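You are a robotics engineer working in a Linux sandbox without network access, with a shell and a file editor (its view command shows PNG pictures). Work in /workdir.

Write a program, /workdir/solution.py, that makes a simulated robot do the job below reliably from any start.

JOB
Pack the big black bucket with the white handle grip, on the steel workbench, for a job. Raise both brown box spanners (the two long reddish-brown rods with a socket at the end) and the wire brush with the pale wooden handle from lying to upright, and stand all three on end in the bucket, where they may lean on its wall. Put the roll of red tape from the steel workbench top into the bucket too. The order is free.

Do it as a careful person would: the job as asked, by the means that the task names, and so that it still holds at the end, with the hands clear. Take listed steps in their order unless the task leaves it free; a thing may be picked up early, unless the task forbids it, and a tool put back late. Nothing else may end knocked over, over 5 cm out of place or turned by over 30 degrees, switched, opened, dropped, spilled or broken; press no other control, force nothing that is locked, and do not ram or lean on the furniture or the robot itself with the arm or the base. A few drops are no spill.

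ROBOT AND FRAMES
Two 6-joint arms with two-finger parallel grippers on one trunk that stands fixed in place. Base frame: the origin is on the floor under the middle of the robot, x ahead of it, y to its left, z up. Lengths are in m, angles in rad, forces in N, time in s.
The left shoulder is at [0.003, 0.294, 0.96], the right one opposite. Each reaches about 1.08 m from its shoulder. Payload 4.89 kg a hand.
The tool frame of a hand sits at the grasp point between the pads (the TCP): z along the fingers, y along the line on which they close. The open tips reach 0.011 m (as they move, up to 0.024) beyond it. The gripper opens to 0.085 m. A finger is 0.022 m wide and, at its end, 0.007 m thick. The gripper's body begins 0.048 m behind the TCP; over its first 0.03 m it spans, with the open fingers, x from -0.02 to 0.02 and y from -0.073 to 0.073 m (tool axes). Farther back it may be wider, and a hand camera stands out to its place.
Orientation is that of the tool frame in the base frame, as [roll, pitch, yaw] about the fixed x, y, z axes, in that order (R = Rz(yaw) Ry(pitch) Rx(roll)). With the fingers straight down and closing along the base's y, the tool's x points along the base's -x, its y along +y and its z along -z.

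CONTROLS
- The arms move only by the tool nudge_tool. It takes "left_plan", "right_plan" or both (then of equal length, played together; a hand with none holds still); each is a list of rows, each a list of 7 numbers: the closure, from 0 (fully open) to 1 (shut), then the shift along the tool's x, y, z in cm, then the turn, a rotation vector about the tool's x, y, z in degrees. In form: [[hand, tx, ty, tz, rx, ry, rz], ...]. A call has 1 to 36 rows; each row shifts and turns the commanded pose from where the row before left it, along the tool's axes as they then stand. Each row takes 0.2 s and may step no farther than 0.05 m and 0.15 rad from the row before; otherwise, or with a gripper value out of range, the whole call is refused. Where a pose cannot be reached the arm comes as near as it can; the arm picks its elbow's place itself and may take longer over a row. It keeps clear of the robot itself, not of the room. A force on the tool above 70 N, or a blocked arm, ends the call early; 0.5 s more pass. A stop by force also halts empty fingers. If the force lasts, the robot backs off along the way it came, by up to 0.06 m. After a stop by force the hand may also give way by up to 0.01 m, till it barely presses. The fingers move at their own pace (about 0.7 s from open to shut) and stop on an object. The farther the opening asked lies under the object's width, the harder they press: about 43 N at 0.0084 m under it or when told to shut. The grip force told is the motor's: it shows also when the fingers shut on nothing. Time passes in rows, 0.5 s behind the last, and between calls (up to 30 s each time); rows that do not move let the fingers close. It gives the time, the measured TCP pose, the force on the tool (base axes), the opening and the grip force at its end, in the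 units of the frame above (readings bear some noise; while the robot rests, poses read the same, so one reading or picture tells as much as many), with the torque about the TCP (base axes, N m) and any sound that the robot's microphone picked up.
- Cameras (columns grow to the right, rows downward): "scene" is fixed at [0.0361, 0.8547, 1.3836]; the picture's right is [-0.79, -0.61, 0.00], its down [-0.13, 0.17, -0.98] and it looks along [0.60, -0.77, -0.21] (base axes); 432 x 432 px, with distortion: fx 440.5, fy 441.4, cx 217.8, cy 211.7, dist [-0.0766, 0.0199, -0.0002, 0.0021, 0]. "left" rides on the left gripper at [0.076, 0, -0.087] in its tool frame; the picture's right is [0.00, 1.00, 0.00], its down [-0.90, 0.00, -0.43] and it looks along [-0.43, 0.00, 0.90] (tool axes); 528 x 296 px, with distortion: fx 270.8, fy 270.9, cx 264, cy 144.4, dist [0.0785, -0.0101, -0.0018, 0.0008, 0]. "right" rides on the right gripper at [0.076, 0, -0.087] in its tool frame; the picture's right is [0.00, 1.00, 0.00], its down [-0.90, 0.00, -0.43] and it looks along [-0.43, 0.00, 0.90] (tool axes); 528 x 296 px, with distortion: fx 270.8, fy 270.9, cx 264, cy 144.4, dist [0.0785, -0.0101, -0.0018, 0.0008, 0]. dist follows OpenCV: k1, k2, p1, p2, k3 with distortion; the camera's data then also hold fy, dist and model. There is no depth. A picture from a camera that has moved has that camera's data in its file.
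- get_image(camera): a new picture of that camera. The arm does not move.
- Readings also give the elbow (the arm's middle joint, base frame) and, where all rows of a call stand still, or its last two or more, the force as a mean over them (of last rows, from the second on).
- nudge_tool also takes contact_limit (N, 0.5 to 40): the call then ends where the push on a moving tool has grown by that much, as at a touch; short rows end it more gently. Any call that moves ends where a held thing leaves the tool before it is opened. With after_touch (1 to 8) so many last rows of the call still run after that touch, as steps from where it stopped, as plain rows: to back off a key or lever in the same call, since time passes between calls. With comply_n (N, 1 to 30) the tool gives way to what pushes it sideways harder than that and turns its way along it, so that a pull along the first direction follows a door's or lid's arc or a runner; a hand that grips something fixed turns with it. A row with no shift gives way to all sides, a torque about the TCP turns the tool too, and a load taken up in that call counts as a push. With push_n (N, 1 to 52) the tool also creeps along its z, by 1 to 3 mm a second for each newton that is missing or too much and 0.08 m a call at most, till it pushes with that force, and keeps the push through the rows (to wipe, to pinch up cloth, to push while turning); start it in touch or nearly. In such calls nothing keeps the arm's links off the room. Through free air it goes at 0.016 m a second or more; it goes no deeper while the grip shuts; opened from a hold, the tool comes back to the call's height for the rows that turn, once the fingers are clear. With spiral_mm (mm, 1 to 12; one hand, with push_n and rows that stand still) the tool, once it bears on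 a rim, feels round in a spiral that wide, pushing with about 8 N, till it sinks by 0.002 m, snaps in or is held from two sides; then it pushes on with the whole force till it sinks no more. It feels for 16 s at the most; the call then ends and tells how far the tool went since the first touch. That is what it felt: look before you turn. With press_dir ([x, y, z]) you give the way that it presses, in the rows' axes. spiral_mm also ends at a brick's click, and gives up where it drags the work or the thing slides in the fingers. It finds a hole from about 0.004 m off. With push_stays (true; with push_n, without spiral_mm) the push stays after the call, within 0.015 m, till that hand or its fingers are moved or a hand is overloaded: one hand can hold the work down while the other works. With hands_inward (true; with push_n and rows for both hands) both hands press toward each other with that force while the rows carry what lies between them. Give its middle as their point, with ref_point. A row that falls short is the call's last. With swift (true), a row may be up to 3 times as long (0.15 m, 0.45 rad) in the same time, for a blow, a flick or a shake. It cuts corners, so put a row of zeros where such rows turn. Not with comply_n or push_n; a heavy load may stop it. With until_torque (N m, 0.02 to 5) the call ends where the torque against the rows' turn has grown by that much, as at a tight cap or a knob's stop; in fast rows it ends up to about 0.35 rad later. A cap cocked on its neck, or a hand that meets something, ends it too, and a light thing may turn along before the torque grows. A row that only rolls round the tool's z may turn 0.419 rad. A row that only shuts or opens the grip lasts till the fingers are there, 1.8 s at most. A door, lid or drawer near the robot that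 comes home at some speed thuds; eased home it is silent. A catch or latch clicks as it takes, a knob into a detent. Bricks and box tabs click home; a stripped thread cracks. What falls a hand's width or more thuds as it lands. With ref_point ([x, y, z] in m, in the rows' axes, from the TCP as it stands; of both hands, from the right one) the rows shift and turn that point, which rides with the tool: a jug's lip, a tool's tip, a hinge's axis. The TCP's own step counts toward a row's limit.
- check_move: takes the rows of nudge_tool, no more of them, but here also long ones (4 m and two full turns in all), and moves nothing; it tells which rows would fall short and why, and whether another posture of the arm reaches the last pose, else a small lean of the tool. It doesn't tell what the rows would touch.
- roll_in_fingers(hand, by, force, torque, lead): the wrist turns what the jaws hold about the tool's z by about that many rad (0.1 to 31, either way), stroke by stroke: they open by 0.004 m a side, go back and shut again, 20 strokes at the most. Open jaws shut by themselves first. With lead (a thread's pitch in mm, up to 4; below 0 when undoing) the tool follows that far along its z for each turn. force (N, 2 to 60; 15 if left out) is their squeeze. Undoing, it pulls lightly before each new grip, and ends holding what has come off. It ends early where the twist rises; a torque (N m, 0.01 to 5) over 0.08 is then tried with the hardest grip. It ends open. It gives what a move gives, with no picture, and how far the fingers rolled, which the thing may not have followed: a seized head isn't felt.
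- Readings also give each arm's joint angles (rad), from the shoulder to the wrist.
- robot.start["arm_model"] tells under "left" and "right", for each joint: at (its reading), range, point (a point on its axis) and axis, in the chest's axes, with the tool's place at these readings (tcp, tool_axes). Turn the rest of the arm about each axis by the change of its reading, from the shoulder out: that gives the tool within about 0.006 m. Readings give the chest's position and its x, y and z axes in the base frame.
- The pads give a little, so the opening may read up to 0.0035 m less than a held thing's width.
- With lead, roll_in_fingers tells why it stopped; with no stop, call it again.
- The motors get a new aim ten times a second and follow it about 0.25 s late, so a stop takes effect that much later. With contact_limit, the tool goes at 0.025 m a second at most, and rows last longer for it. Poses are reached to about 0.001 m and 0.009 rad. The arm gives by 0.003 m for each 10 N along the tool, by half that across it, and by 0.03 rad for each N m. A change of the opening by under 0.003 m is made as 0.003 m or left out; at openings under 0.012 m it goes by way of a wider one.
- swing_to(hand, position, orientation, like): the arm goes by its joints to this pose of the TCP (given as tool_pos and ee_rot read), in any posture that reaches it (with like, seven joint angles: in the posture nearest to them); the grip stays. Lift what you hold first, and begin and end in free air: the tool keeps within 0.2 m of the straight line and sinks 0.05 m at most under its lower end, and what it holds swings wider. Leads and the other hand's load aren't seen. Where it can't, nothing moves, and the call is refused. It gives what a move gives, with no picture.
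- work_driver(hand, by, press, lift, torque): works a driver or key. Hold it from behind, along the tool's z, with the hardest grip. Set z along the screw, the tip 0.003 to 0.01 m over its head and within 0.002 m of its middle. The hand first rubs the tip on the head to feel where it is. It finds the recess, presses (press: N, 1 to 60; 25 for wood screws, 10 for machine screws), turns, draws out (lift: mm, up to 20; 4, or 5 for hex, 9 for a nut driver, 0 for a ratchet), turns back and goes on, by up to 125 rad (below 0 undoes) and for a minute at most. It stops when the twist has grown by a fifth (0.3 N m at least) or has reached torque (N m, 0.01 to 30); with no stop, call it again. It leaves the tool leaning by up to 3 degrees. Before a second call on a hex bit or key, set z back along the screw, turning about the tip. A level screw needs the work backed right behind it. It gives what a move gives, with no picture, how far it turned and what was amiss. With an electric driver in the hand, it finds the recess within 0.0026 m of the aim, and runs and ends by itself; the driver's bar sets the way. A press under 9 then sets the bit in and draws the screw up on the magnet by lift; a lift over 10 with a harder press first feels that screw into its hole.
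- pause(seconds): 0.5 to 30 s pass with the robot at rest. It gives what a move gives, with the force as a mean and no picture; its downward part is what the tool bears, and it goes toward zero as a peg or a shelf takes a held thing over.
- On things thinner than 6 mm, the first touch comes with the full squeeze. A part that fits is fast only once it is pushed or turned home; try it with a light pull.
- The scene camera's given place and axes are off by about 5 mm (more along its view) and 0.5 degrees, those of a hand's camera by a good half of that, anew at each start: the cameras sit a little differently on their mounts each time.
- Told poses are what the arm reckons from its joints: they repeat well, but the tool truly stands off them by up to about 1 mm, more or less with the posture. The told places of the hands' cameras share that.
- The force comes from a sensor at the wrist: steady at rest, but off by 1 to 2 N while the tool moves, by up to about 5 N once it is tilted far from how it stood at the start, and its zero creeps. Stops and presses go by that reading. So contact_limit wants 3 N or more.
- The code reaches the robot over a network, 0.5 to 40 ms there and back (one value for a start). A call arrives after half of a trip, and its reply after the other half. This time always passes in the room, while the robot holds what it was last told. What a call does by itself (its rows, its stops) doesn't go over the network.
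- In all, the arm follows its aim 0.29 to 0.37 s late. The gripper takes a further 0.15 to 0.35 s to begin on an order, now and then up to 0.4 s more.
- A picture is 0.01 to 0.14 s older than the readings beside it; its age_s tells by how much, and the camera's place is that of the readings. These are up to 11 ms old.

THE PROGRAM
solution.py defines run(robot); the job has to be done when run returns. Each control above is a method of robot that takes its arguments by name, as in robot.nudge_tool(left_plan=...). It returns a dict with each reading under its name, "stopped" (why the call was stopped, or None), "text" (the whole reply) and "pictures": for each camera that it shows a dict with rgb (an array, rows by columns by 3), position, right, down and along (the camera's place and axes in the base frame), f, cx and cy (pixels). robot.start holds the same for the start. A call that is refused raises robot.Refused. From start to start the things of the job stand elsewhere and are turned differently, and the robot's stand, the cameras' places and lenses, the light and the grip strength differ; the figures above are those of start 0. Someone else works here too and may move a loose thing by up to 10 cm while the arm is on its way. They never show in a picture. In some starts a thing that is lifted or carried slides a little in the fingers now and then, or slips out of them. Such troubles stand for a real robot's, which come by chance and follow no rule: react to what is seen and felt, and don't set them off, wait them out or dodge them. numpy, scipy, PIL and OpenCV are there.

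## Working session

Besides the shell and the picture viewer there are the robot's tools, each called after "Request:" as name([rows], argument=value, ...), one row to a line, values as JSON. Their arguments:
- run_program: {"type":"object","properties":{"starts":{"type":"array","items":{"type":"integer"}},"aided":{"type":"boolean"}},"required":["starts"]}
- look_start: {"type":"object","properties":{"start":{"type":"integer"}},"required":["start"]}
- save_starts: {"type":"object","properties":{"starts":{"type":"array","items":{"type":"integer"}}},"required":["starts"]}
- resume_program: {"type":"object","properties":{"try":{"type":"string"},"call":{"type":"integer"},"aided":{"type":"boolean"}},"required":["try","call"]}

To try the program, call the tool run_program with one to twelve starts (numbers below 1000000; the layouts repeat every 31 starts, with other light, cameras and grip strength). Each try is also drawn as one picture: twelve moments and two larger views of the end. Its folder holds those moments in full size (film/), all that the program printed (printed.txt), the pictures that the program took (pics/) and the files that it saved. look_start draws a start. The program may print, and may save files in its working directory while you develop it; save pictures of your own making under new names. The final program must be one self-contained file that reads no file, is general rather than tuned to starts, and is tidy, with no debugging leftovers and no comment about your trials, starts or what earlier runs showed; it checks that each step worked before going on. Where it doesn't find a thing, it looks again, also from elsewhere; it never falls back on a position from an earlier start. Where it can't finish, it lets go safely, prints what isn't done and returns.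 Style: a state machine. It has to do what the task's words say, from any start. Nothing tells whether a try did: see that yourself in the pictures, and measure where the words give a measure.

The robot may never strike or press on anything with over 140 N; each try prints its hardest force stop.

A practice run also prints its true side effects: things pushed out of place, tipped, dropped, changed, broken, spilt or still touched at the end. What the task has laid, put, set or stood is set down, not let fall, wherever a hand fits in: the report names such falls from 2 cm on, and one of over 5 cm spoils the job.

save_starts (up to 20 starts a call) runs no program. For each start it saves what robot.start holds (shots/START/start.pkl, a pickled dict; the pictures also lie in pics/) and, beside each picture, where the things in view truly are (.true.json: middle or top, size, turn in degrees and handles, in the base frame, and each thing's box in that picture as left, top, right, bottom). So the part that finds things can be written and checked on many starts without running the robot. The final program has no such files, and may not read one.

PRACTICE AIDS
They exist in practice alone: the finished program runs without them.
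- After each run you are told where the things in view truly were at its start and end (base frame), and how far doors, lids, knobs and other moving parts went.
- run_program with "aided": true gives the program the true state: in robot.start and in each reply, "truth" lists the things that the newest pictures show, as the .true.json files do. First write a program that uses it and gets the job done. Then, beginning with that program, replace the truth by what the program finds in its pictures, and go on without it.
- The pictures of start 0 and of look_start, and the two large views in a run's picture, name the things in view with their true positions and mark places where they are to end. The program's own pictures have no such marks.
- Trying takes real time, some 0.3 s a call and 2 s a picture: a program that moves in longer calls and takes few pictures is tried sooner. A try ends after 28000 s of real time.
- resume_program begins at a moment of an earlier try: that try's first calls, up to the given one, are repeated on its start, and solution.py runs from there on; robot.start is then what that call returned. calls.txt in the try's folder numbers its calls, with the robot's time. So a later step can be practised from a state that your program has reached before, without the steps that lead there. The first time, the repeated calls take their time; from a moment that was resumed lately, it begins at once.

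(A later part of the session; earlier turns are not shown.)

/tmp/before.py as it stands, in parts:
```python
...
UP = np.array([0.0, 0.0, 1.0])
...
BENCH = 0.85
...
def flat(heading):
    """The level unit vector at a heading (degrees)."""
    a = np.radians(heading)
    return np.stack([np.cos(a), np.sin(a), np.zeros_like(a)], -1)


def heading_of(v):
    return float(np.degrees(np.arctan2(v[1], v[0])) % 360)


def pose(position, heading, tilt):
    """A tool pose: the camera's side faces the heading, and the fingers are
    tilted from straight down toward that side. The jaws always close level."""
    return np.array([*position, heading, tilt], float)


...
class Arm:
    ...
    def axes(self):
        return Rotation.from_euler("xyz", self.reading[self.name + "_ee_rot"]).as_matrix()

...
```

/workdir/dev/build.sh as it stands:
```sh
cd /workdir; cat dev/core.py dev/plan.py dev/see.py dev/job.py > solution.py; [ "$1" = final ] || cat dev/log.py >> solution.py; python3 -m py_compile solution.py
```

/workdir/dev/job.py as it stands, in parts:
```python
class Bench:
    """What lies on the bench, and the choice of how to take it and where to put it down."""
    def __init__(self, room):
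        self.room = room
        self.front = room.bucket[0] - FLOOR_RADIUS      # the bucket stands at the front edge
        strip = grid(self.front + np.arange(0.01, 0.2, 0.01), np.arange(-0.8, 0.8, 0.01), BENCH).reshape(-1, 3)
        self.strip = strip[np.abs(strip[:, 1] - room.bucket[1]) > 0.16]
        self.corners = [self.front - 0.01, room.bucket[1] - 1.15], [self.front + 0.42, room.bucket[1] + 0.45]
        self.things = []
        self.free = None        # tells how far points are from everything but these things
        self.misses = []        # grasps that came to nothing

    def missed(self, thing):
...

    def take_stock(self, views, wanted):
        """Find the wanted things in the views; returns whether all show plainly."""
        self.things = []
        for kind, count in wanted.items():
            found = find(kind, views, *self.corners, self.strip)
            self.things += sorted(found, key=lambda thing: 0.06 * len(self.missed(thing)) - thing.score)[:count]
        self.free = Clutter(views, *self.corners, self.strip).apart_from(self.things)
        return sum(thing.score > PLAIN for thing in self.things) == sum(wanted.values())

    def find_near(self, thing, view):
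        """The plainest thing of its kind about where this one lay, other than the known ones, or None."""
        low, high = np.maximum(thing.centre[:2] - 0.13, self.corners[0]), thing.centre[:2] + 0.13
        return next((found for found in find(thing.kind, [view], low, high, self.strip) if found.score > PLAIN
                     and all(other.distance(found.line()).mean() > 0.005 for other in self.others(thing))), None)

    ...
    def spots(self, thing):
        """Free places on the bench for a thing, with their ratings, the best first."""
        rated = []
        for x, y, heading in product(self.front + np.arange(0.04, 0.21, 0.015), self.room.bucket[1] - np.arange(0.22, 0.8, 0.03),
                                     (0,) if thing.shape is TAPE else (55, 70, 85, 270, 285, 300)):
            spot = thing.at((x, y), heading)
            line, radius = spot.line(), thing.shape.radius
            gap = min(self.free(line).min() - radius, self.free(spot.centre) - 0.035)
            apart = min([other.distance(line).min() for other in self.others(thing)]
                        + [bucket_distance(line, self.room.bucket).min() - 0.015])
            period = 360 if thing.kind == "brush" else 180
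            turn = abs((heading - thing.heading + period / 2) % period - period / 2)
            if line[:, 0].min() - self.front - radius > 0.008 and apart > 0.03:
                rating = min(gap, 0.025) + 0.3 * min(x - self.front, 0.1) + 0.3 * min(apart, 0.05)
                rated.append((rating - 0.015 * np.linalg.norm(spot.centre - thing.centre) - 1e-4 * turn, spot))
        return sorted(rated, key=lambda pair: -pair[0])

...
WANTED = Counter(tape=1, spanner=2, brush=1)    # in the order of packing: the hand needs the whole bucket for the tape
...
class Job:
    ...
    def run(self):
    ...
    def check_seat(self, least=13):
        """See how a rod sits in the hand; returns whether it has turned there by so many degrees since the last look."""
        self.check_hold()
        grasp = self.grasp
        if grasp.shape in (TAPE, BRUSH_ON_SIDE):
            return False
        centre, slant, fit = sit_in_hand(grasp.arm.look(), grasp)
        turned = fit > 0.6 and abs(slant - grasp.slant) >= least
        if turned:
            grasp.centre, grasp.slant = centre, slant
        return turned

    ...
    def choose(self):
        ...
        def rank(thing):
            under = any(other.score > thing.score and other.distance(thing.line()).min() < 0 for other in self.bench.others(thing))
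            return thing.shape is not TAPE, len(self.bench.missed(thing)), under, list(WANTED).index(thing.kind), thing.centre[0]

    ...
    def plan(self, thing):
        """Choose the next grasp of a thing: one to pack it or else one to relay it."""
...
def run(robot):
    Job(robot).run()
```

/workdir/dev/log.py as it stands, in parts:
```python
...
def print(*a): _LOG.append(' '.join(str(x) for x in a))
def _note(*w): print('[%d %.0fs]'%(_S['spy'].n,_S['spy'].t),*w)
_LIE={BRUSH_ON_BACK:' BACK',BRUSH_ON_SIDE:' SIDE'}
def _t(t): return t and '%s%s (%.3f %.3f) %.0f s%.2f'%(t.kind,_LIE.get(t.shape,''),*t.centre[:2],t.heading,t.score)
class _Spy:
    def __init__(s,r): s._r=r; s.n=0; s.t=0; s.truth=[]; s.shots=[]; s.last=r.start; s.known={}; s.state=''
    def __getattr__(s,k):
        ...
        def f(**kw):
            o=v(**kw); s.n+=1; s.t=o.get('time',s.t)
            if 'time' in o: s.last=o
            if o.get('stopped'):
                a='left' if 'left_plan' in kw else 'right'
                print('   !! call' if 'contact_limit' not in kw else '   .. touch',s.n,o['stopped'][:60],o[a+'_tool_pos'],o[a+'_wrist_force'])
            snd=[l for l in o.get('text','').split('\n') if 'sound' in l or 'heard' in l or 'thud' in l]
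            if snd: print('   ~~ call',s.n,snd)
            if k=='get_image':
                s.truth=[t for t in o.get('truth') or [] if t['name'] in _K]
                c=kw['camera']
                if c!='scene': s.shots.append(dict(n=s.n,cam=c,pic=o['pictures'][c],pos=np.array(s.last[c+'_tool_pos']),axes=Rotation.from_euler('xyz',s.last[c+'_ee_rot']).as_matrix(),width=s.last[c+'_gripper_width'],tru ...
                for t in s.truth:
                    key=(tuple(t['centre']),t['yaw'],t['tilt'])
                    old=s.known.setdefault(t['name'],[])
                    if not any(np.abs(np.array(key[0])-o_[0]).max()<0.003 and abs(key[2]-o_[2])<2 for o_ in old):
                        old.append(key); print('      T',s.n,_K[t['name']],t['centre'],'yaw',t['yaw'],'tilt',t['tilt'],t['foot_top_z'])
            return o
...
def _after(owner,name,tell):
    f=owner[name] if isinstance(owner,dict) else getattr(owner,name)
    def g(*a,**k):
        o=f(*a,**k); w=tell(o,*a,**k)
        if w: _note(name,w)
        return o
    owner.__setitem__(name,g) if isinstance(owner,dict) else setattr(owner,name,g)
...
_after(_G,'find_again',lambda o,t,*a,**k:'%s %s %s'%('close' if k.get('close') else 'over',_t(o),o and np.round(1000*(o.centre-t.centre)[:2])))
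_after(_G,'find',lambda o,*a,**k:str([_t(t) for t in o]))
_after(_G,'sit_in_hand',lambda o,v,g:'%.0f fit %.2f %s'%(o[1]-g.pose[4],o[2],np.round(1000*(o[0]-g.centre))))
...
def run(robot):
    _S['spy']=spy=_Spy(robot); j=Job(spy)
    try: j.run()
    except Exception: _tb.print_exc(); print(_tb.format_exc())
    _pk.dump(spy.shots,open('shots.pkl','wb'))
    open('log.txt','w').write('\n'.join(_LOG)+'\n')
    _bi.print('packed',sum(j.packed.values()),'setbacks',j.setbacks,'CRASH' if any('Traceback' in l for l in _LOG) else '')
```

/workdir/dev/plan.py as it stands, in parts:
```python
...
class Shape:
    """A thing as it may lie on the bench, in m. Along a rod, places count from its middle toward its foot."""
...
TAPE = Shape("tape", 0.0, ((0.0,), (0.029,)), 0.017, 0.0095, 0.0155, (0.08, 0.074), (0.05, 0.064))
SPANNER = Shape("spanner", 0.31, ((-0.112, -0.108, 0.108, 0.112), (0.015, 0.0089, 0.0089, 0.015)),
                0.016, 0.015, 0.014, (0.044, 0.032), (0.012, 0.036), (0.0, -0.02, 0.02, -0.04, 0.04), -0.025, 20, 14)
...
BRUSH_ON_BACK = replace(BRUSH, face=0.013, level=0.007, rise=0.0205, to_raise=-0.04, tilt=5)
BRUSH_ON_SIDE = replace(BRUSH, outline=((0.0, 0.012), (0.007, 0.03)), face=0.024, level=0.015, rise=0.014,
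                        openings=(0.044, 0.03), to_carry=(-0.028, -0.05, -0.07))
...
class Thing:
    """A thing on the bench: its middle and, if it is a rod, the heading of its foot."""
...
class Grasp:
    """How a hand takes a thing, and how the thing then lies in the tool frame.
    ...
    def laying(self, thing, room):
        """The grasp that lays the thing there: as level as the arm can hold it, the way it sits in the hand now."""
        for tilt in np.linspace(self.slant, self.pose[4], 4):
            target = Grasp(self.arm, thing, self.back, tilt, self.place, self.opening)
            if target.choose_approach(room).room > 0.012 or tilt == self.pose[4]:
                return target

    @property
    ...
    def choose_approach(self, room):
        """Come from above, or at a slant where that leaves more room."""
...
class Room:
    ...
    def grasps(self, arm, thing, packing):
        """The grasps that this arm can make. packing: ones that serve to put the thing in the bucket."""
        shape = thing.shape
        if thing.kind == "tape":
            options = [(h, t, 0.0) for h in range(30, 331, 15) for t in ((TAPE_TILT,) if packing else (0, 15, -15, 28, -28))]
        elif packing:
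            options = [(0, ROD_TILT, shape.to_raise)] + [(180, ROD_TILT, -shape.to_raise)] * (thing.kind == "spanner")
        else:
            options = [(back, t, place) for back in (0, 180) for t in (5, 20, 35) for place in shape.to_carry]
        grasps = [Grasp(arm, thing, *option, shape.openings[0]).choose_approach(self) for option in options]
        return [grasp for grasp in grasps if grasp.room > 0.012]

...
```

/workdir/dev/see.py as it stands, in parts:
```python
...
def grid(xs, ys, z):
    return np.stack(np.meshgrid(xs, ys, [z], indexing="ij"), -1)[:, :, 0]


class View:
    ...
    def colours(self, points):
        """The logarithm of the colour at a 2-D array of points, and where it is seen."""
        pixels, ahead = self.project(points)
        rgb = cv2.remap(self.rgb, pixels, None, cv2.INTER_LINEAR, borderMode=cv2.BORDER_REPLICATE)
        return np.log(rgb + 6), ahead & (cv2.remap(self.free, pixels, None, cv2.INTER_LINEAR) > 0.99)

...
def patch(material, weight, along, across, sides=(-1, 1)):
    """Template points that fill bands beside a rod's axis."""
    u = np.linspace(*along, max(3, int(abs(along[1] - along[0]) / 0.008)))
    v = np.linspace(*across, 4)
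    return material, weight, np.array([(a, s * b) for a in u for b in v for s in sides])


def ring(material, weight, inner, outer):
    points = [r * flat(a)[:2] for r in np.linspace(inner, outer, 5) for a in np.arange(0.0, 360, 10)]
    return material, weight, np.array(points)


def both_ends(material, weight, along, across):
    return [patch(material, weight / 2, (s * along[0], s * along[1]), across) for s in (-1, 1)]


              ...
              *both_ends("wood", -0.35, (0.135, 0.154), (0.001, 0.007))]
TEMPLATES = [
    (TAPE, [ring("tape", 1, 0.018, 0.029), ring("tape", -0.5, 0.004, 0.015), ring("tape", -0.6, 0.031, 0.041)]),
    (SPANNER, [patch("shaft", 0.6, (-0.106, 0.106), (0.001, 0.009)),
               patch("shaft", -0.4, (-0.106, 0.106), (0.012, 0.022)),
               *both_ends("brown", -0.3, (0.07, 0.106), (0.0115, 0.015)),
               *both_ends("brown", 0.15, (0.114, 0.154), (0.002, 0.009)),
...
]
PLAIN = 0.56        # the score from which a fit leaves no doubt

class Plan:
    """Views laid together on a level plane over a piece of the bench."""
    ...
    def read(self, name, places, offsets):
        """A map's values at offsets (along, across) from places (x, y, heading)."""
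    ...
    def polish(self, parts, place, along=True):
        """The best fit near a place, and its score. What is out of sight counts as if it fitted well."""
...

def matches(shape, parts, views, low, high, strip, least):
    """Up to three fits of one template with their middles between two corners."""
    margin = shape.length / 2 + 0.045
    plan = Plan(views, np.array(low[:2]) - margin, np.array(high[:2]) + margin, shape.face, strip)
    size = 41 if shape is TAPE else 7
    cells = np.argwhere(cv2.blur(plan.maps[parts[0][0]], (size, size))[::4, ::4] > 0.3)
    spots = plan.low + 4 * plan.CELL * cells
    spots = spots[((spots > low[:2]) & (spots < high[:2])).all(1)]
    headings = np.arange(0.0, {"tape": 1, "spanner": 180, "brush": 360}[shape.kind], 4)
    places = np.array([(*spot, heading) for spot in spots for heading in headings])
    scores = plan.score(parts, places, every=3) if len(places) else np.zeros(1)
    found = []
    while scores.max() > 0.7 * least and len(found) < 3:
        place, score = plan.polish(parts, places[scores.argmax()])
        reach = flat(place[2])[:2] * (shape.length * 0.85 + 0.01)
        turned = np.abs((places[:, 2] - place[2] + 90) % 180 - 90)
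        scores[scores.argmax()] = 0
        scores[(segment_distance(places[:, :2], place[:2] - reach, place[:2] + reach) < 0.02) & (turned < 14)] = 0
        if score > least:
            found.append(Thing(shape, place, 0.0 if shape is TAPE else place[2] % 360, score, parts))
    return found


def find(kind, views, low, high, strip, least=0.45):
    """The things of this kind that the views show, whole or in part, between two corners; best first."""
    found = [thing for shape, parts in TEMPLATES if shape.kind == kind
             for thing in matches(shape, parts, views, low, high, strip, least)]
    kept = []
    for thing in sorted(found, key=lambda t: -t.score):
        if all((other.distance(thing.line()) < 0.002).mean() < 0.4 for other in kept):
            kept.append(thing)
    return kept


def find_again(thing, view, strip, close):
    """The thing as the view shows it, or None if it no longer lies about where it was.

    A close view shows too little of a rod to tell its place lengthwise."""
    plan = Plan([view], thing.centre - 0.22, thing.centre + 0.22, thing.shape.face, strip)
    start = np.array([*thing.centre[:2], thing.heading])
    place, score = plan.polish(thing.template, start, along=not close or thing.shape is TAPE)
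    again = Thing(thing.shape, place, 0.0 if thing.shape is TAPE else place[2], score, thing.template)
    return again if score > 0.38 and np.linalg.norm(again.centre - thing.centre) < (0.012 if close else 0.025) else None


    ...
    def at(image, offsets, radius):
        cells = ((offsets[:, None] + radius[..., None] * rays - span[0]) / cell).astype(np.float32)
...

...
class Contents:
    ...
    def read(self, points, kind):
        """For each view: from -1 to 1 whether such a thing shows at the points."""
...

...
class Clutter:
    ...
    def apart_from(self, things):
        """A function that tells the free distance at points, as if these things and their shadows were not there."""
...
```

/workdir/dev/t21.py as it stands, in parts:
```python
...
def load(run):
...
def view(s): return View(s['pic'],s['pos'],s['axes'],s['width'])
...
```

View /workdir/v/a.png

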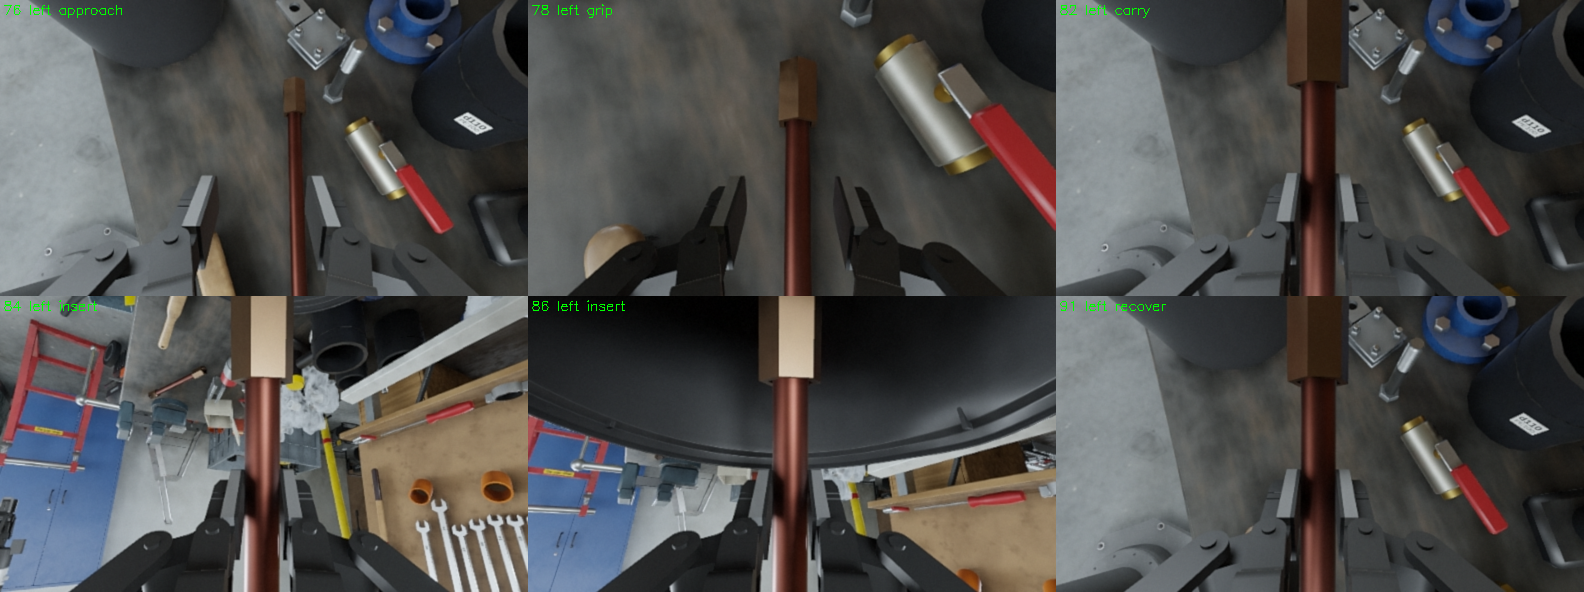

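```bash
cd /workdir; for f in core plan see job; do cp dev/$f.py dev/v2/${f}_v4b.py; done
python3 - <<'E'
import re
def sub(f,a,b,n=1):
    s=open(f).read(); assert s.count(a)>=1,(f,a); assert n==0 or s.count(a)==n,(f,a,s.count(a)); open(f,'w').write(s.replace(a,b))
P,S,J,L='dev/plan.py','dev/see.py','dev/job.py','dev/log.py'
sub(P,'''SPANNER = Shape("spanner"''','''TAPE_ON_EDGE = replace(TAPE, face=0.047, level=0.029, rise=0.006, tilt=30)     # its heading is that of its axis
SPANNER = Shape("spanner"''')
sub(P,'''        for tilt in np.linspace(self.slant, self.pose[4], 4):
            target = Grasp(self.arm, thing, self.back, tilt, self.place, self.opening)
            if target.choose_approach(room).room > 0.012 or tilt == self.pose[4]:
                return target
''','''        for tilt in np.linspace(-25 if self.shape is TAPE_ON_EDGE else self.slant, self.pose[4], 4):
            target = Grasp(self.arm, thing, self.back, tilt, self.place, self.opening)
            if target.choose_approach(room).room > 0.012 or tilt == self.pose[4]:
                return target
''')
sub(P,'''        if thing.kind == "tape":
            options = [(h, t''','''        if shape is TAPE_ON_EDGE:
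            options = [] if packing else [(back, t, 0.0) for back in (0, 180) for t in (30, 20)]
        elif shape is TAPE:
            options = [(h, t''')
sub(S,'''    (SPANNER, [patch("shaft", 0.6''','''    (TAPE_ON_EDGE, [patch("tape", 1, (-0.007, 0.007), (0.002, 0.025)), patch("tape", -0.8, (-0.007, 0.007), (0.033, 0.042)),
                    *both_ends("tape", -0.5, (0.012, 0.02), (0.002, 0.025)), ring("tape", -2, 0.04, 0.05)]),
    (SPANNER, [patch("shaft", 0.6''')
sub(S,'''    headings = np.arange(0.0, {"tape": 1, "spanner": 180, "brush": 360}[shape.kind], 4)''',
'''    headings = np.arange(0.0, 1 if shape is TAPE else 360 if shape.kind == "brush" else 180, 4)''')
E
cat > dev/t33.py <<'E'
# tape templates on saved views
import glob
exec(open('dev/t21.py').read().split("if __name__")[0])
runs=sorted(sum([glob.glob('runs/%s*'%p) for p in sys.argv[1:]],[]))
for r in runs:
    S,b=load(r[5:]); groups=[]; 
    for s in S:
        if s['state'] in('survey','search'):
            if groups and groups[-1][-1]['state']==s['state'] and s['n']-groups[-1][-1]['n']<=4: groups[-1].append(s)
            else: groups.append([s])
        elif s['state'] in('approach',): groups.append([s])
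    out=[]
    for g in groups[:9]:
        T=[t for s in g for t in s['truth'] if t['name']=='insulating tape' and abs(t['centre'][1]-b.room.bucket[1])>.12]
        if not T: continue
        t=T[-1]; vs=[view(s) for s in g]
        o='%d%s'%(g[-1]['n'],g[0]['state'][:2])
        for sh,parts in TEMPLATES[:2]:
            for f in matches(sh,parts,vs,*b.corners,b.strip,0.3):
                d=np.linalg.norm(f.centre[:2]-t['centre'][:2])
                o+=' %s%.2f'%('F' if sh is TAPE else 'E',f.score)+('(%.2f,%.2f)'%(f.centre[0]-b.front,f.centre[1]) if d>.04 else '' if t['tilt']<30 else '[d%.0f h%.0f]'%(1000*d,(f.heading-t['yaw'])%180))
        out.append(o)
    print(r[5:],' | '.join(out))
E
sh dev/build.sh; python3 dev/t33.py 017_start110 017_start111 017_start10[1-4]
```

```text
017_start101 16su F0.71 E0.76(0.41,-0.50) E0.69(0.40,-0.51) E0.61(0.32,-0.07) | 19ap F0.78 E0.43 E0.58(0.19,-0.11) E0.59(0.18,-0.06) | 34ap F0.79 E0.44(0.18,-0.12) E0.56(0.31,-0.07) E0.50
017_start102 16su F0.66 E0.71(0.40,-0.40) E0.57(0.31,0.04) E0.62(0.31,0.04) | 19ap F0.70 E0.88(0.31,0.04) E0.73(0.31,0.04) E0.85(0.32,0.04) | 34ap F0.80 E0.60(0.31,0.04) E0.67(0.31,0.04) E0.44 | 48su F0.70 E0.73(0.40,-0.40) E0.58(0.29,-0.24) E0.59(0.31,0.03) | 51ap F0.79 E0.66(0.32,0.03) E0.57(0.32,0.03) E0.72(0.32,0.04) | 66ap F0.78 E0.49(0.19,0.04) E0.44 E0.49
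017_start103 16su F0.71 E0.76(0.40,-0.40) E0.70(0.39,-0.40) E0.57(0.30,0.03) | 19ap F0.76 E0.51 E0.46 E0.55 | 34ap F0.78 E0.70(0.27,-0.23) E0.74(0.28,-0.24) E0.60(0.28,-0.23)
017_start104 16su F0.69 E0.71(0.41,-0.40) E0.54(0.31,0.03) E0.67(0.40,-0.40) | 20ap F0.75 E0.48 E0.40 E0.42
017_start110 16su F0.67 E0.72(0.40,-0.45) E0.55(0.31,-0.01) E0.56(0.31,-0.02) | 19ap F0.69 E0.51 E0.46 E0.55 | 29su F0.70 E0.75(0.40,-0.45) E0.71(0.40,-0.45) E0.62(0.40,-0.45) | 32ap F0.69 E0.60 E0.54 E0.51 | 47ap F0.80 E0.57 E0.50 E0.60 | 68su F0.41[d4 h69] E0.72(0.40,-0.44) E0.65[d5 h89] E0.53[d13 h35] | 79se E0.58(0.31,-0.02) E0.59(0.31,-0.02) E0.52(0.31,-0.02) | 83ap E0.77(0.41,-0.44) E0.70(0.41,-0.44) E0.70(0.30,-0.30) | 99ap F0.44(0.30,-0.28) E0.82(0.29,-0.29) E0.37(0.29,-0.28) E0.56(0.30,-0.28)
017_start111 16su F0.63 E0.76(0.41,-0.45) E0.65(0.41,-0.45) E0.57(0.31,-0.02) | 19ap F0.72 E0.53(0.32,-0.01) E0.50(0.32,-0.29) E0.58(0.31,-0.02) | 34ap F0.80 E0.66(0.32,-0.01) E0.55(0.31,-0.01) E0.63(0.32,-0.01)
```

```bash
cd /workdir; cat > dev/ed.py <<'E'
def sub(f,a,b,n=1):
    s=open(f).read(); assert s.count(a)>=1,(f,a); assert n==0 or s.count(a)==n,(f,a,s.count(a)); open(f,'w').write(s.replace(a,b))
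C,P,S,J,L='dev/core.py','dev/plan.py','dev/see.py','dev/job.py','dev/log.py'
E
python3 - <<'E'
exec(open('dev/ed.py').read())
sub(S,'''    (TAPE_ON_EDGE, [patch("tape", 1, (-0.007, 0.007), (0.002, 0.025)), patch("tape", -0.8, (-0.007, 0.007), (0.033, 0.042)),
                    *both_ends("tape", -0.5, (0.012, 0.02), (0.002, 0.025)), ring("tape", -2, 0.04, 0.05)]),
''','')
sub(S,'''PLAIN = 0.56 ''','''ON_EDGE = [patch("tape", 1, (-0.007, 0.007), (0.002, 0.025)), *both_ends("tape", -0.5, (0.012, 0.02), (0.002, 0.025)),
           patch("shaft", -1.4, (-0.007, 0.007), (0.036, 0.044)), ring("tape", -2, 0.042, 0.05)]
PLAIN = 0.56 ''')
sub(S,'''def matches(shape, parts, views, low, high, strip, least):
    """Up to three fits of one template with their middles between two corners."""''',
'''def matches(shape, parts, views, low, high, strip, least=0.45, allowed=lambda spots: True):
    """Up to three fits of one template with their middles at allowed spots between two corners."""''')
sub(S,'''(spots < high[:2])).all(1)]''','''(spots < high[:2])).all(1) & allowed(spots)]''')
sub(S,'''def find(kind, views, low, high, strip, least=0.45):''','''def find(kind, views, low, high, strip):''')
sub(S,'''matches(shape, parts, views, low, high, strip, least)]''','''matches(shape, parts, views, low, high, strip)]''')
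sub(S,'''along=not close or thing.shape is TAPE)''','''along=not close or thing.kind == "tape")''')
sub(J,'''        self.misses = []        # grasps that came to nothing
''','''        self.first_free = None  # the same, before anything was touched
        self.misses = []        # grasps that came to nothing
''')
sub(J,'''    def take_stock(self, views, wanted):''','''    def look_for(self, kind, views, low, high):
        """The things of a kind that the views show, best first.

        On its edge the tape looks like other red things, so it is sought only where the bench was free at first."""
        found = find(kind, views, low, high, self.strip)
        if kind == "tape" and self.first_free and all(thing.score < PLAIN for thing in found):
            found += matches(TAPE_ON_EDGE, ON_EDGE, views, low, high, self.strip, allowed=lambda spots: self.first_free(spots) > 0.02)
        return sorted(found, key=lambda thing: -thing.score)

    def take_stock(self, views, wanted):''')
sub(J,'''            found = find(kind, views, *self.corners, self.strip)
''','''            found = self.look_for(kind, views, *self.corners)
''')
sub(J,'''.apart_from(self.things)
''','''.apart_from(self.things)
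        self.first_free = self.first_free or self.free
''')
sub(J,'''for found in find(thing.kind, [view], low, high, self.strip) if''','''for found in self.look_for(thing.kind, [view], low, high) if''')
sub(J,'''        rated = []
        for x, y, heading in product(self.front + np.arange(0.04, 0.21, 0.015), self.room.bucket[1] - np.arange(0.22, 0.8, 0.03),
                                     (0,) if thing.shape is TAPE else (55, 70, 85, 270, 285, 300)):
            spot = thing.at((x, y), heading)
''','''        rated, lying = [], Thing(TAPE, thing.centre, 0, thing.score, FLAT_TAPE) if thing.kind == "tape" else thing
        for x, y, heading in product(self.front + np.arange(0.04, 0.21, 0.015), self.room.bucket[1] - np.arange(0.22, 0.8, 0.03),
                                     (0,) if thing.kind == "tape" else (55, 70, 85, 270, 285, 300)):
            spot = lying.at((x, y), heading)
''')
sub(S,'''TEMPLATES = [
    (TAPE, [ring("tape", 1, 0.018, 0.029), ring("tape", -0.5, 0.004, 0.015), ring("tape", -0.6, 0.031, 0.041)]),
''','''FLAT_TAPE = [ring("tape", 1, 0.018, 0.029), ring("tape", -0.5, 0.004, 0.015), ring("tape", -0.6, 0.031, 0.041)]
TEMPLATES = [
    (TAPE, FLAT_TAPE),
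''')
sub(J,'''        if grasp.shape in (TAPE, BRUSH_ON_SIDE):''','''        if grasp.thing.kind == "tape" or grasp.shape is BRUSH_ON_SIDE:''')
sub(J,'''return thing.shape is not TAPE, len''','''return thing.kind != "tape", len''')
sub(L,'''_LIE={BRUSH_ON_BACK''','''_LIE={TAPE_ON_EDGE:' EDGE',BRUSH_ON_BACK''')
sub(L,'''_after(_G,'find',lambda''','''_after(Bench,'look_for',lambda''')
sub(L,'''            if 'time' in o: s.last=o
''','''            if 'time' in o:
                s.last=o; s.reads.append(dict({q:w for q,w in o.items() if q not in('pictures','text','truth')},n=s.n,state=s.state))
''')
sub(L,'''s.known={};''','''s.known={}; s.reads=[];''')
sub(L,'''    open('log.txt\'''','''    _pk.dump(spy.reads,open('reads.pkl','wb'))
    open('log.txt\'''')
E
sed -i 's/for sh,parts in TEMPLATES\[:2\]:/for sh,parts in [TEMPLATES[0],(TAPE_ON_EDGE,ON_EDGE)]:/; s/b.strip,0.3):/b.strip,0.3,**({} if sh is TAPE else dict(allowed=lambda s:b.first_free(s)>.02))):/; s/^    out=\[\]/    out=[]; b.take_stock([view(s) for s in groups[0]],WANTED)/' dev/t33.py
sh dev/build.sh; python3 dev/t33.py 017_start110 017_start111 017_start10[1-4]
```

```text
017_start101 16su F0.71 E0.75(0.41,-0.50) E0.57(0.40,-0.51) E0.55(0.41,-0.50) | 19ap F0.78 E0.48 E0.44 E0.47 | 34ap F0.79 E0.57 E0.51 E0.55
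017_start102 16su F0.66 E0.65(0.41,-0.39) E0.51(0.40,-0.39) E0.44 | 19ap F0.70 E0.60 E0.56 E0.55 | 34ap F0.80 E0.49 E0.51 E0.48 | 48su F0.70 E0.74(0.40,-0.39) E0.61(0.40,-0.39) E0.72(0.40,-0.40) | 51ap F0.79 E0.44 E0.46 E0.39 | 66ap F0.78 E0.49 E0.55 E0.50
017_start103 16su F0.71 E0.75(0.40,-0.40) E0.51(0.39,-0.40) E0.41(0.39,-0.40) | 19ap F0.76 E0.55 E0.58 E0.62 | 34ap F0.78 E0.51 E0.47 E0.47
017_start104 16su F0.69 E0.75(0.41,-0.40) E0.62(0.40,-0.40) E0.67(0.41,-0.40) | 20ap F0.75 E0.49 E0.45 E0.51
017_start110 16su F0.67 E0.40(0.39,-0.45) E0.40 E0.32(0.40,-0.45) | 19ap F0.69 E0.62 E0.62 E0.49 | 29su F0.70 E0.45(0.18,0.17) E0.37(0.40,-0.45) E0.44(0.18,0.17) | 32ap F0.69 E0.67 E0.64 E0.56 | 47ap F0.80 E0.56 E0.58 E0.62 | 68su F0.41[d4 h69] E0.55[d15 h34] E0.65[d7 h93] E0.60[d1 h114] | 79se E0.47[d7 h128] E0.49[d3 h92] E0.43[d5 h138] | 83ap E0.34(0.20,-0.50) E0.52(0.40,-0.44) E0.34(0.20,-0.49) | 99ap F0.44(0.30,-0.28) E0.32(0.12,-0.25) E0.31(0.12,-0.26) E0.31(0.11,-0.42)
017_start111 16su F0.63 E0.42(0.40,-0.45) E0.38(0.40,-0.45) E0.33(0.40,-0.45) | 19ap F0.72 E0.47 E0.50 E0.50 | 34ap F0.80 E0.46 E0.44 E0.33
```

```bash
cd /workdir; python3 - <<'E'
exec(open('dev/ed.py').read())
sub(J,'''        On its edge the tape looks like other red things, so it is sought only where the bench was free at first."""
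        found = find(kind, views, low, high, self.strip)
        if kind == "tape" and self.first_free and all(thing.score < PLAIN for thing in found):
            found += matches(TAPE_ON_EDGE, ON_EDGE, views, low, high, self.strip, allowed=lambda spots: self.first_free(spots) > 0.02)
''','''        On its edge the tape looks like other red things, so it is sought only on the part of the bench that was free at first."""
        def was_free(spots):
            return (self.first_free(np.linspace(spots, spots * [0, 1] + [self.front + 0.03, 0], 20)) > 0.015).all(0)

        found = find(kind, views, low, high, self.strip)
        if kind == "tape" and self.first_free and all(thing.score < PLAIN for thing in found):
            found += matches(TAPE_ON_EDGE, ON_EDGE, views, low, high, self.strip, was_free)
''')
sub(S,'''def matches(shape, parts, views, low, high, strip, least=0.45, allowed=lambda spots: True):''','''def matches(shape, parts, views, low, high, strip, allowed=lambda spots: True):''')
sub(S,'''0.7 * least and''','''0.7 * FAINT and''')
sub(S,'''        if score > least:''','''        if score > FAINT:''')
sub(S,'''PLAIN = 0.56        # the score from which a fit leaves no doubt''','''FAINT, PLAIN = 0.45, 0.56       # the scores from which a fit is worth a closer look, and leaves no doubt''')
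E
cat > dev/t33.py <<'E'
# on-edge tape template on saved views (forced)
import glob
exec(open('dev/t21.py').read().split("if __name__")[0])
runs=sorted(sum([glob.glob('runs/%s*'%p) for p in sys.argv[1:]],[]))
_find=find
for r in runs:
    S,b=load(r[5:]); groups=[]; 
    for s in S:
        if s['state'] in('survey','search'):
            if groups and groups[-1][-1]['state']==s['state'] and s['n']-groups[-1][-1]['n']<=4: groups[-1].append(s)
            else: groups.append([s])
    out=[]; find=_find; b.take_stock([view(s) for s in groups[0]],WANTED); find=lambda *a:[]
    for g in groups[:8]:
        T=[t for s in S if s['n']<=g[-1]['n'] for t in s['truth'] if t['name']=='insulating tape']
        t=T[-1]; vs=[view(s) for s in g]
        o=''
        for f in b.look_for('tape',vs,*b.corners):
                d=np.linalg.norm(f.centre[:2]-t['centre'][:2])
                if d>.04 or t['tilt']>30: o+=' E%.2f'%f.score+('(%.2f,%.2f)'%(f.centre[0]-b.front,f.centre[1]) if d>.04 else '[d%.0f h%.0f]'%(1000*d,(f.heading-t['yaw'])%180))
        if o: out.append('%d%s'%(g[-1]['n'],g[0]['state'][:2])+o)
    print(r[5:],' | '.join(out))
E
sh dev/build.sh; python3 dev/t33.py 017 016
cat > dev/t34.py <<'E'
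# lengthwise scan in close looks
import glob
exec(open('dev/t21.py').read().split("if __name__")[0])
import re
SH={'spanner':1,'brush':2,'brush BACK':3}
res=[]
for r in sorted(sum([glob.glob('runs/%s*'%p) for p in sys.argv[1:]],[])):
    S,b=load(r[5:])
    for l in open(r+'/log.txt'):
        m=re.match(r'\[(\d+) \d+s\] find_again close (spanner|brush BACK|brush) \((\S+) (\S+)\) (\S+) s([\d.]+)',l)
        if not m: continue
        s=[s for s in S if s['n']==int(m[1])][0]; sh,parts=TEMPLATES[SH[m[2]]]
        th=Thing(sh,[float(m[3]),float(m[4])],float(m[5]),1,parts)
        plan=Plan([view(s)],th.centre-.3,th.centre+.3,sh.face,b.strip)
        p0,s0=plan.polish(parts,np.array([*th.centre[:2],th.heading]),along=False)
        ds=np.arange(-.1,.101,.01)
        sc=np.array([plan.polish(parts,p0+[*(d*flat(p0[2]))[:2],0],along=False)[1] for d in ds])
        res.append((m[2],s['cam'],r[7:8]+r[14:],s['n'],sc))
pickle.dump(res,open('v/t34.pkl','wb'))
for k in SH:
  for c in('left','right'):
    R=[x for x in res if x[0]==k and x[1]==c]
    if not R: continue
    print(k,c,len(R),'median profile',np.round(np.median([x[4]-x[4][10] for x in R],0),2).tolist())
    print('   worst',sorted([(round(float(x[4].max()-x[4][10]),2),int(x[4].argmax()-10),x[2],x[3]) for x in R])[::-1][:6])
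E
python3 dev/t34.py 016 017
```

```text
016_start0 16su E0.53(0.31,-0.02) | 57su E0.55(0.31,-0.02) E0.46(0.32,-0.02) | 102su E0.52(0.31,-0.02) | 148su E0.50(0.31,-0.02) | 166su E0.51(0.31,-0.02)
016_start16 16su E0.54(0.31,-0.02) | 29su E0.53(0.31,-0.02) | 68su E0.55(0.31,-0.02) E0.53(0.32,-0.02) | 95su E0.55(0.31,-0.02) | 186su E0.54(0.31,-0.02)
016_start18 165su E0.53(0.31,-0.02)
016_start19 16su E0.59(0.31,-0.02) E0.54(0.31,-0.02) E0.46(0.31,-0.02) | 57su E0.53(0.31,-0.02) E0.47(0.31,-0.02) E0.45(0.31,-0.02) | 102su E0.54(0.31,-0.02) E0.46(0.31,-0.02)
016_start20 16su E0.53(0.32,-0.08) | 43su E0.53(0.32,-0.08) | 88su E0.51(0.32,-0.08)
016_start21 16su E0.48(0.31,-0.02) | 70su E0.53(0.31,-0.02) | 115su E0.52(0.31,-0.02) E0.49(0.32,-0.02) | 161su E0.51(0.31,-0.02)
016_start22 16su E0.52(0.31,-0.02) | 57su E0.56(0.31,-0.02) E0.52(0.32,-0.02) E0.47(0.32,-0.02) | 74su E0.52(0.31,-0.02) | 119su E0.50(0.31,-0.02) E0.48(0.32,-0.02) | 160su E0.46(0.31,-0.02) | 174su E0.47(0.31,-0.02) | 221su E0.49(0.31,-0.02)
016_start24 16su E0.54(0.31,-0.07) | 57su E0.53(0.31,-0.07) | 102su E0.52(0.31,-0.07)
016_start25 16su E0.54(0.31,0.03) | 147su E0.51(0.31,0.03)
016_start26 
016_start28 
016_start30 16su E0.50(0.31,-0.07) | 29su E0.53(0.31,-0.07) E0.51(0.31,-0.07) | 70su E0.55(0.31,-0.07) E0.54(0.31,-0.07) | 87su E0.51(0.31,-0.07) | 132su E0.52(0.31,-0.07) | 149su E0.51(0.31,-0.07) | 190su E0.50(0.31,-0.07) | 221su E0.49(0.31,-0.07)
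017_start101 
017_start102 16su E0.54(0.31,0.03) | 48su E0.52(0.31,0.03) | 134su E0.48(0.31,0.04)
017_start103 16su E0.51(0.30,0.03) | 57su E0.51(0.31,0.03) | 102su E0.54(0.30,0.03) E0.51(0.31,0.03) | 124su E0.52(0.30,0.03) | 155su E0.52(0.30,0.03) E0.48(0.30,0.03)
017_start104 16su E0.52(0.31,0.03) | 43su E0.52(0.31,0.03) | 88su E0.49(0.31,0.03) | 134su E0.49(0.31,0.03) E0.48(0.31,0.03)
017_start105 16su E0.57(0.31,-0.07) | 83su E0.54(0.31,-0.07) | 113su E0.55(0.31,-0.07) E0.47(0.31,-0.07) | 126su E0.54(0.31,-0.07) E0.49(0.31,-0.07) | 173su E0.54(0.31,-0.07) E0.51(0.31,-0.06)
017_start106 
017_start107 16su E0.50(0.18,0.13)
017_start108 45su E0.54(0.31,-0.01) E0.51(0.31,-0.02) | 72su E0.51(0.31,-0.02)
017_start109 190su E0.50(0.32,-0.02)
017_start110 29su E0.53(0.31,-0.02) E0.46(0.18,0.17) | 68su E0.65[d7 h93] E0.60[d1 h114] E0.55[d15 h34] | 79se E0.49[d3 h92] E0.48[d5 h111] E0.47[d7 h128] | 125su E0.65[d7 h93] E0.61[d1 h114] E0.55[d14 h35] | 136se E0.60(0.31,-0.02) E0.47[d6 h127] E0.45[d6 h138] | 183su E0.64[d7 h94] E0.60[d0 h114] E0.54[d15 h30] | 194se E0.59(0.31,-0.02) E0.47[d6 h127] E0.45[d6 h137]
017_start111 
017_start113 27se E0.54(0.31,-0.07) E0.51(0.31,-0.07) | 51su E0.53(0.31,-0.07) | 62se E0.54(0.31,-0.07) | 86su E0.60(0.31,-0.07) | 122se E0.54(0.31,-0.07) E0.52(0.31,-0.08) | 164su E0.58(0.31,-0.07)
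spanner left 55 median profile [-0.26, -0.18, -0.14, -0.12, -0.13, -0.14, -0.13, -0.13, -0.08, -0.04, 0.0, -0.01, -0.09, -0.16, -0.22, -0.26, -0.29, -0.29, -0.31, -0.33, -0.35]
   worst [(0.23, -7, '7111', 78), (0.06, -1, '7106', 78), (0.05, -1, '7113', 230), (0.05, -1, '626', 123), (0.03, -1, '7111', 159), (0.02, 1, '7109', 125)]
spanner right 55 median profile [-0.32, -0.3, -0.28, -0.29, -0.23, -0.14, -0.09, -0.06, -0.03, -0.01, 0.0, 0.0, 0.0, -0.0, -0.05, -0.05, -0.09, -0.13, -0.15, -0.24, -0.3]
   worst [(0.09, 3, '7113', 214), (0.07, 4, '7103', 107), (0.05, 3, '7109', 154), (0.05, 2, '7113', 169), (0.05, 2, '616', 145), (0.04, 3, '7105', 131)]
brush left 22 median profile [-0.5, -0.46, -0.43, -0.38, -0.29, -0.2, -0.13, -0.1, -0.04, -0.02, 0.0, 0.0, -0.01, -0.02, -0.03, -0.14, -0.27, -0.4, -0.43, -0.44, -0.46]
   worst [(0.05, -4, '7113', 278), (0.04, -4, '7109', 242), (0.02, -5, '616', 207), (0.01, 4, '7103', 176), (0.01, 1, '7107', 169), (0.01, 1, '624', 169)]
brush right 22 median profile [-0.5, -0.48, -0.44, -0.32, -0.2, -0.11, -0.09, -0.08, -0.05, -0.03, 0.0, 0.01, -0.0, 0.01, -0.07, -0.2, -0.34, -0.38, -0.41, -0.43, -0.46]
   worst [(0.09, 6, '624', 153), (0.05, 4, '616', 191), (0.05, 1, '625', 152), (0.04, 6, '622', 179), (0.04, 3, '7109', 226), (0.04, 3, '7107', 153)]
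brush BACK left 1 median profile [-0.33, -0.3, -0.29, -0.24, -0.18, -0.14, -0.09, -0.06, -0.01, 0.02, 0.0, -0.09, -0.14, -0.2, -0.24, -0.29, -0.45, -0.63, -0.78, -0.93, -1.03]
   worst [(0.02, -1, '60', 187)]
brush BACK right 1 median profile [-0.41, -0.35, -0.33, -0.28, -0.23, -0.19, -0.15, -0.13, -0.09, -0.05, 0.0, 0.01, -0.14, -0.32, -0.51, -0.61, -0.74, -0.76, -0.84, -1.01, -1.03]
   worst [(0.01, 1, '60', 171)]
```

```bash
cd /workdir; cat > dev/t35.py <<'E'
exec(open('dev/t21.py').read().split("if __name__")[0])
rows=[]
for r in sys.argv[1:]:
    S,b=load(r); g=[s for s in S if s['state']=='survey'][:3]; vs=[view(s) for s in g]; b.take_stock(vs,WANTED)
    pts=grid(np.arange(b.front-.01,b.front+.42,.003),np.arange(-.6,.35,.003),BENCH)
    col,seen=vs[2].colours(pts); c2,s2=vs[0].colours(pts); col[:90]=col[:90]; col[:,:110]=c2[:,:110]
    im=np.clip(np.exp(col)-6,0,255); f=b.first_free(pts); im[f>.015]=im[f>.015]*.6+[0,70,0]
    rows.append(im)
Image.fromarray(cv2.resize(np.vstack([np.hstack(rows[:2]),np.hstack(rows[2:])]).astype(np.uint8),None,fx=2,fy=2)).save('v/a.png')
E
python3 dev/t35.py 016_start19 017_start110 017_start113 017_start105
```

```text
(no output)
```

View /workdir/v/a.png

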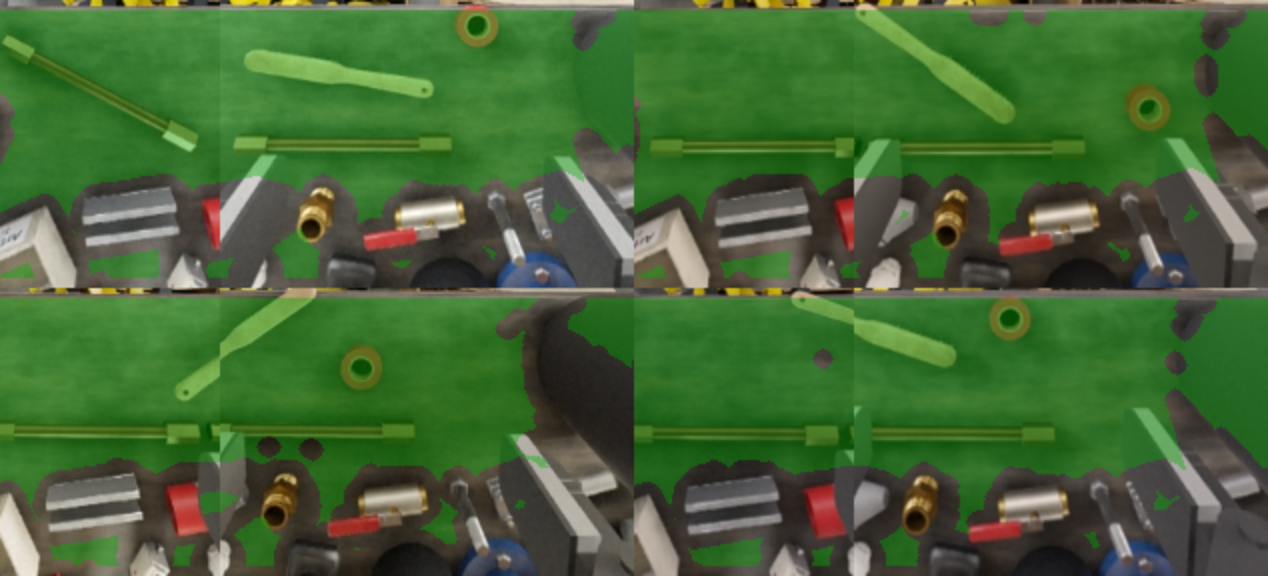

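```bash
cd /workdir; python3 - <<'E'
exec(open('dev/ed.py').read())
sub(J,'''            return (self.first_free(np.linspace(spots, spots * [0, 1] + [self.front + 0.03, 0], 20)) > 0.015).all(0)
''','''            return (self.first_free(np.linspace(spots, spots + [0.06, 0], 12)) > 0.008).all(0)
''')
sub(S,'''        if score > FAINT:''','''        if score > FAINT and allowed(place[:2]):''')
E
sh dev/build.sh; python3 dev/t33.py 017 016_start1 016_start2[0-2] | cut -c1-420
```

```text
016_start16 
016_start18 
016_start19 
016_start20 
016_start21 
016_start22 
017_start101 
017_start102 
017_start103 
017_start104 
017_start105 
017_start106 
017_start107 16su E0.50(0.18,0.13)
017_start108 
017_start109 
017_start110 29su E0.46(0.18,0.17) | 68su E0.65[d7 h93] E0.60[d1 h114] E0.55[d15 h34] | 79se E0.49[d3 h92] E0.48[d5 h111] E0.47[d7 h128] | 125su E0.65[d7 h93] E0.61[d1 h114] E0.55[d14 h35] | 136se E0.47[d4 h116] E0.47[d6 h127] E0.45[d6 h138] | 183su E0.64[d7 h94] E0.60[d0 h114] E0.54[d15 h30] | 194se E0.47[d6 h127] E0.46[d5 h102] E0.45[d6 h137]
017_start111 
017_start113 
```

```bash
cd /workdir; python3 - <<'E'
exec(open('dev/ed.py').read())
sub(S,'''    A close view shows too little of a rod to tell its place lengthwise."""
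    plan = Plan([view], thing.centre - 0.22, thing.centre + 0.22, thing.shape.face, strip)
    start = np.array([*thing.centre[:2], thing.heading])
    place, score = plan.polish(thing.template, start, along=not close or thing.kind == "tape")
''','''    A close view shows too little of a rod to tell its place lengthwise, only whether it has been shifted far that way."""
    plan = Plan([view], thing.centre - 0.28, thing.centre + 0.28, thing.shape.face, strip)
    whole = not close or thing.kind == "tape"
    place, score = plan.polish(thing.template, np.array([*thing.centre[:2], thing.heading]), along=whole)
    if not whole and any(plan.polish(thing.template, place + shift * flat(place[2]), along=False)[1] > score + 0.12
                         for shift in np.linspace(-0.1, 0.1, 14)):
        return None
''')
sub(L,'''    try: j.run()
''','''    if robot.start['time']>1:
        _init=Bench.__init__
        def init(b,room): _init(b,room); b.first_free=lambda p:b.front+0.3-p[...,0]
        Bench.__init__=init
        for a in(j.left,j.right):
            x=a.axes[:,0]; h=heading_of(np.cross(a.axes[:,1],-UP)); a.pose=pose(a.position,h,np.degrees(np.arctan2(x[2],x@flat(h))))
    try: j.run()
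''')
E
sh dev/build.sh; sed -n 50,57p runs/017_start110/calls.txt
```

```text
50 114.0 s nudge_tool
51 116.2 s nudge_tool
52 118.5 s nudge_tool
53 122.2 s nudge_tool
54 123.1 s nudge_tool
55 124.8 s nudge_tool
56 126.2 s nudge_tool
57 132.2 s nudge_tool
```

Request:
resume_program(try="017_start110", call=55, aided=true)

```text
start 110: the program ran to its end; ended at 549 s after 165 calls; force stops 0; side effects: none; picture: runs/018_start110/film.png
truly, at the start (base frame, m): box spanner middle [0.81, -0.415, 0.865], turned -90.0 degrees; bucket middle [0.71, 0.36, 0.982], turned -90.0 degrees; box spanner middle [0.81, -0.085, 0.865], turned -90.0 degrees; wire brush middle [0.682, -0.139, 0.87], turned 53.0 degrees; insulating tape middle [0.755, 0.166, 0.859], turned -141.0 degrees; bucket handle middle [0.577, 0.36, 1.088], turned to 93.0 degrees (shut 93.0, open -93.0)
truly, at the end (base frame, m): box spanner middle [0.71, 0.447, 1.007], turned -88.0 degrees; bucket middle [0.71, 0.36, 0.982], turned -90.0 degrees; box spanner middle [0.756, 0.287, 1.007], turned 121.0 degrees; wire brush middle [0.796, 0.384, 0.983], turned -165.0 degrees; insulating tape middle [0.704, 0.149, 0.879], turned -69.0 degrees; bucket handle middle [0.577, 0.361, 1.088], turned to 93.0 degrees (shut 93.0, open -93.0)
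truly, parts that move: bucket handle turns from 93 (shut) to -93 (open) degrees: 93 at the start, 93 to 93 on the way, 93 at the end; bench vice jaw slides from 0 (shut) to 80 (open) mm: 60 at the start, 60 to 60 on the way, 60 at the end; ball valve lever turns from 0 (shut) to 90 (open) degrees: 0 at the start, 0 to 0 on the way, 0 at the end; left workbench drawer slides from 0 (shut) to 360 (open) mm: 0 at the start, 0 to 0 on the way, 0 at the end; right workbench drawer slides from 0 (shut) to 360 (open) mm: 0 at the start, 0 to 0 on the way, 0 at the end; carton flap turns from -90 (shut) to 172 (open) degrees: 20 at the start, 20 to 115.6 on the way, 20 at the end; bench vice screw turns from 0 (shut) to 4800 (open) degrees: 3600 at the start, 3600 to 3600 on the way, 3600 at the end; carton flap turns from -90 (shut) to 172 (open) degrees: 115.6 at the start, 115.6 to 115.6 on the way, 115.6 at the end
packed 3 setbacks 0
```

```bash
cd /workdir; head -32 runs/018_start110/log.txt
```

```text
[0 0s] == locate_bucket
      T 2 spanner [0.81, -0.415, 0.865] yaw -90.0 tilt 0 [0.849, 0.881]
      T 2 bucket [0.71, 0.36, 0.982] yaw -90.0 tilt 0 [0.85, 1.115]
      T 2 spanner [0.81, -0.085, 0.865] yaw -90.0 tilt 0 [0.849, 0.881]
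      T 2 brush [0.682, -0.139, 0.87] yaw 50.0 tilt 0 [0.85, 0.89]
      T 2 tape [0.704, 0.149, 0.879] yaw -69.0 tilt 90 [0.85, 0.908]
[2 127s] find_bucket [0.7098 0.3569] 0.53
[2 127s] == inspect
[5 135s] find_bucket [0.709  0.3613] 0.65
[8 145s] find_bucket [0.7137 0.3601] 0.59
[8 145s] == survey
[15 157s] look_for ['tape EDGE (0.708 0.145) 29 s0.65', 'tape EDGE (0.708 0.143) 7 s0.61', 'tape EDGE (0.705 0.150) 52 s0.56']
[15 157s] look_for ['spanner (0.812 -0.418) 90 s0.69', 'spanner (0.811 -0.082) 89 s0.61']
[15 157s] look_for ['brush (0.681 -0.141) 51 s0.85']
[15 157s] == choose
[15 157s] plan NONE for tape EDGE (0.708 0.145) 29 s0.65
[15 157s] plan right spanner (0.811 -0.082) 89 s0.61 [  0.811  -0.082   0.879 269.2    20.   ] place 0.0 open 0.044 room 0.067 fingers 0.016 -> spanner (0.725 -0.339) 90 s0.61
[15 157s] == approach
[18 166s] find_again over spanner (0.811 -0.079) 90 s0.82 [0. 3.]
[18 166s] look_for ['spanner (0.811 -0.079) 90 s0.83']
[18 166s] == grip
[20 172s] find_again close spanner (0.811 -0.079) 90 s0.85 [0. 0.]
[22 177s] open_to width 0.0184 at [  0.811  -0.078   0.879 269.886  19.71 ]
[22 177s] == relay
      T 25 spanner [0.726, -0.346, 0.948] yaw -90.0 tilt 4 [0.921, 0.975]
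[25 181s] sit_in_hand -4 fit 0.87 [-0.  0.  6.]
   .. touch 27 stopped in row 10 (right hand): the force on the tool change [0.7244, -0.3385, 0.8803] [-0.1, -0.5, 0.5]
      T 30 spanner [0.725, -0.344, 0.865] yaw -90.0 tilt 0 [0.849, 0.881]
[30 190s] find_again over spanner (0.726 -0.337) 91 s0.80 [1. 2.]
[30 190s] == approach
[34 202s] find_again over spanner (0.728 -0.349) 90 s0.86 [  2. -11.]
[34 202s] look_for ['spanner (0.812 -0.418) 90 s0.88', 'spanner (0.728 -0.349) 90 s0.86']
```

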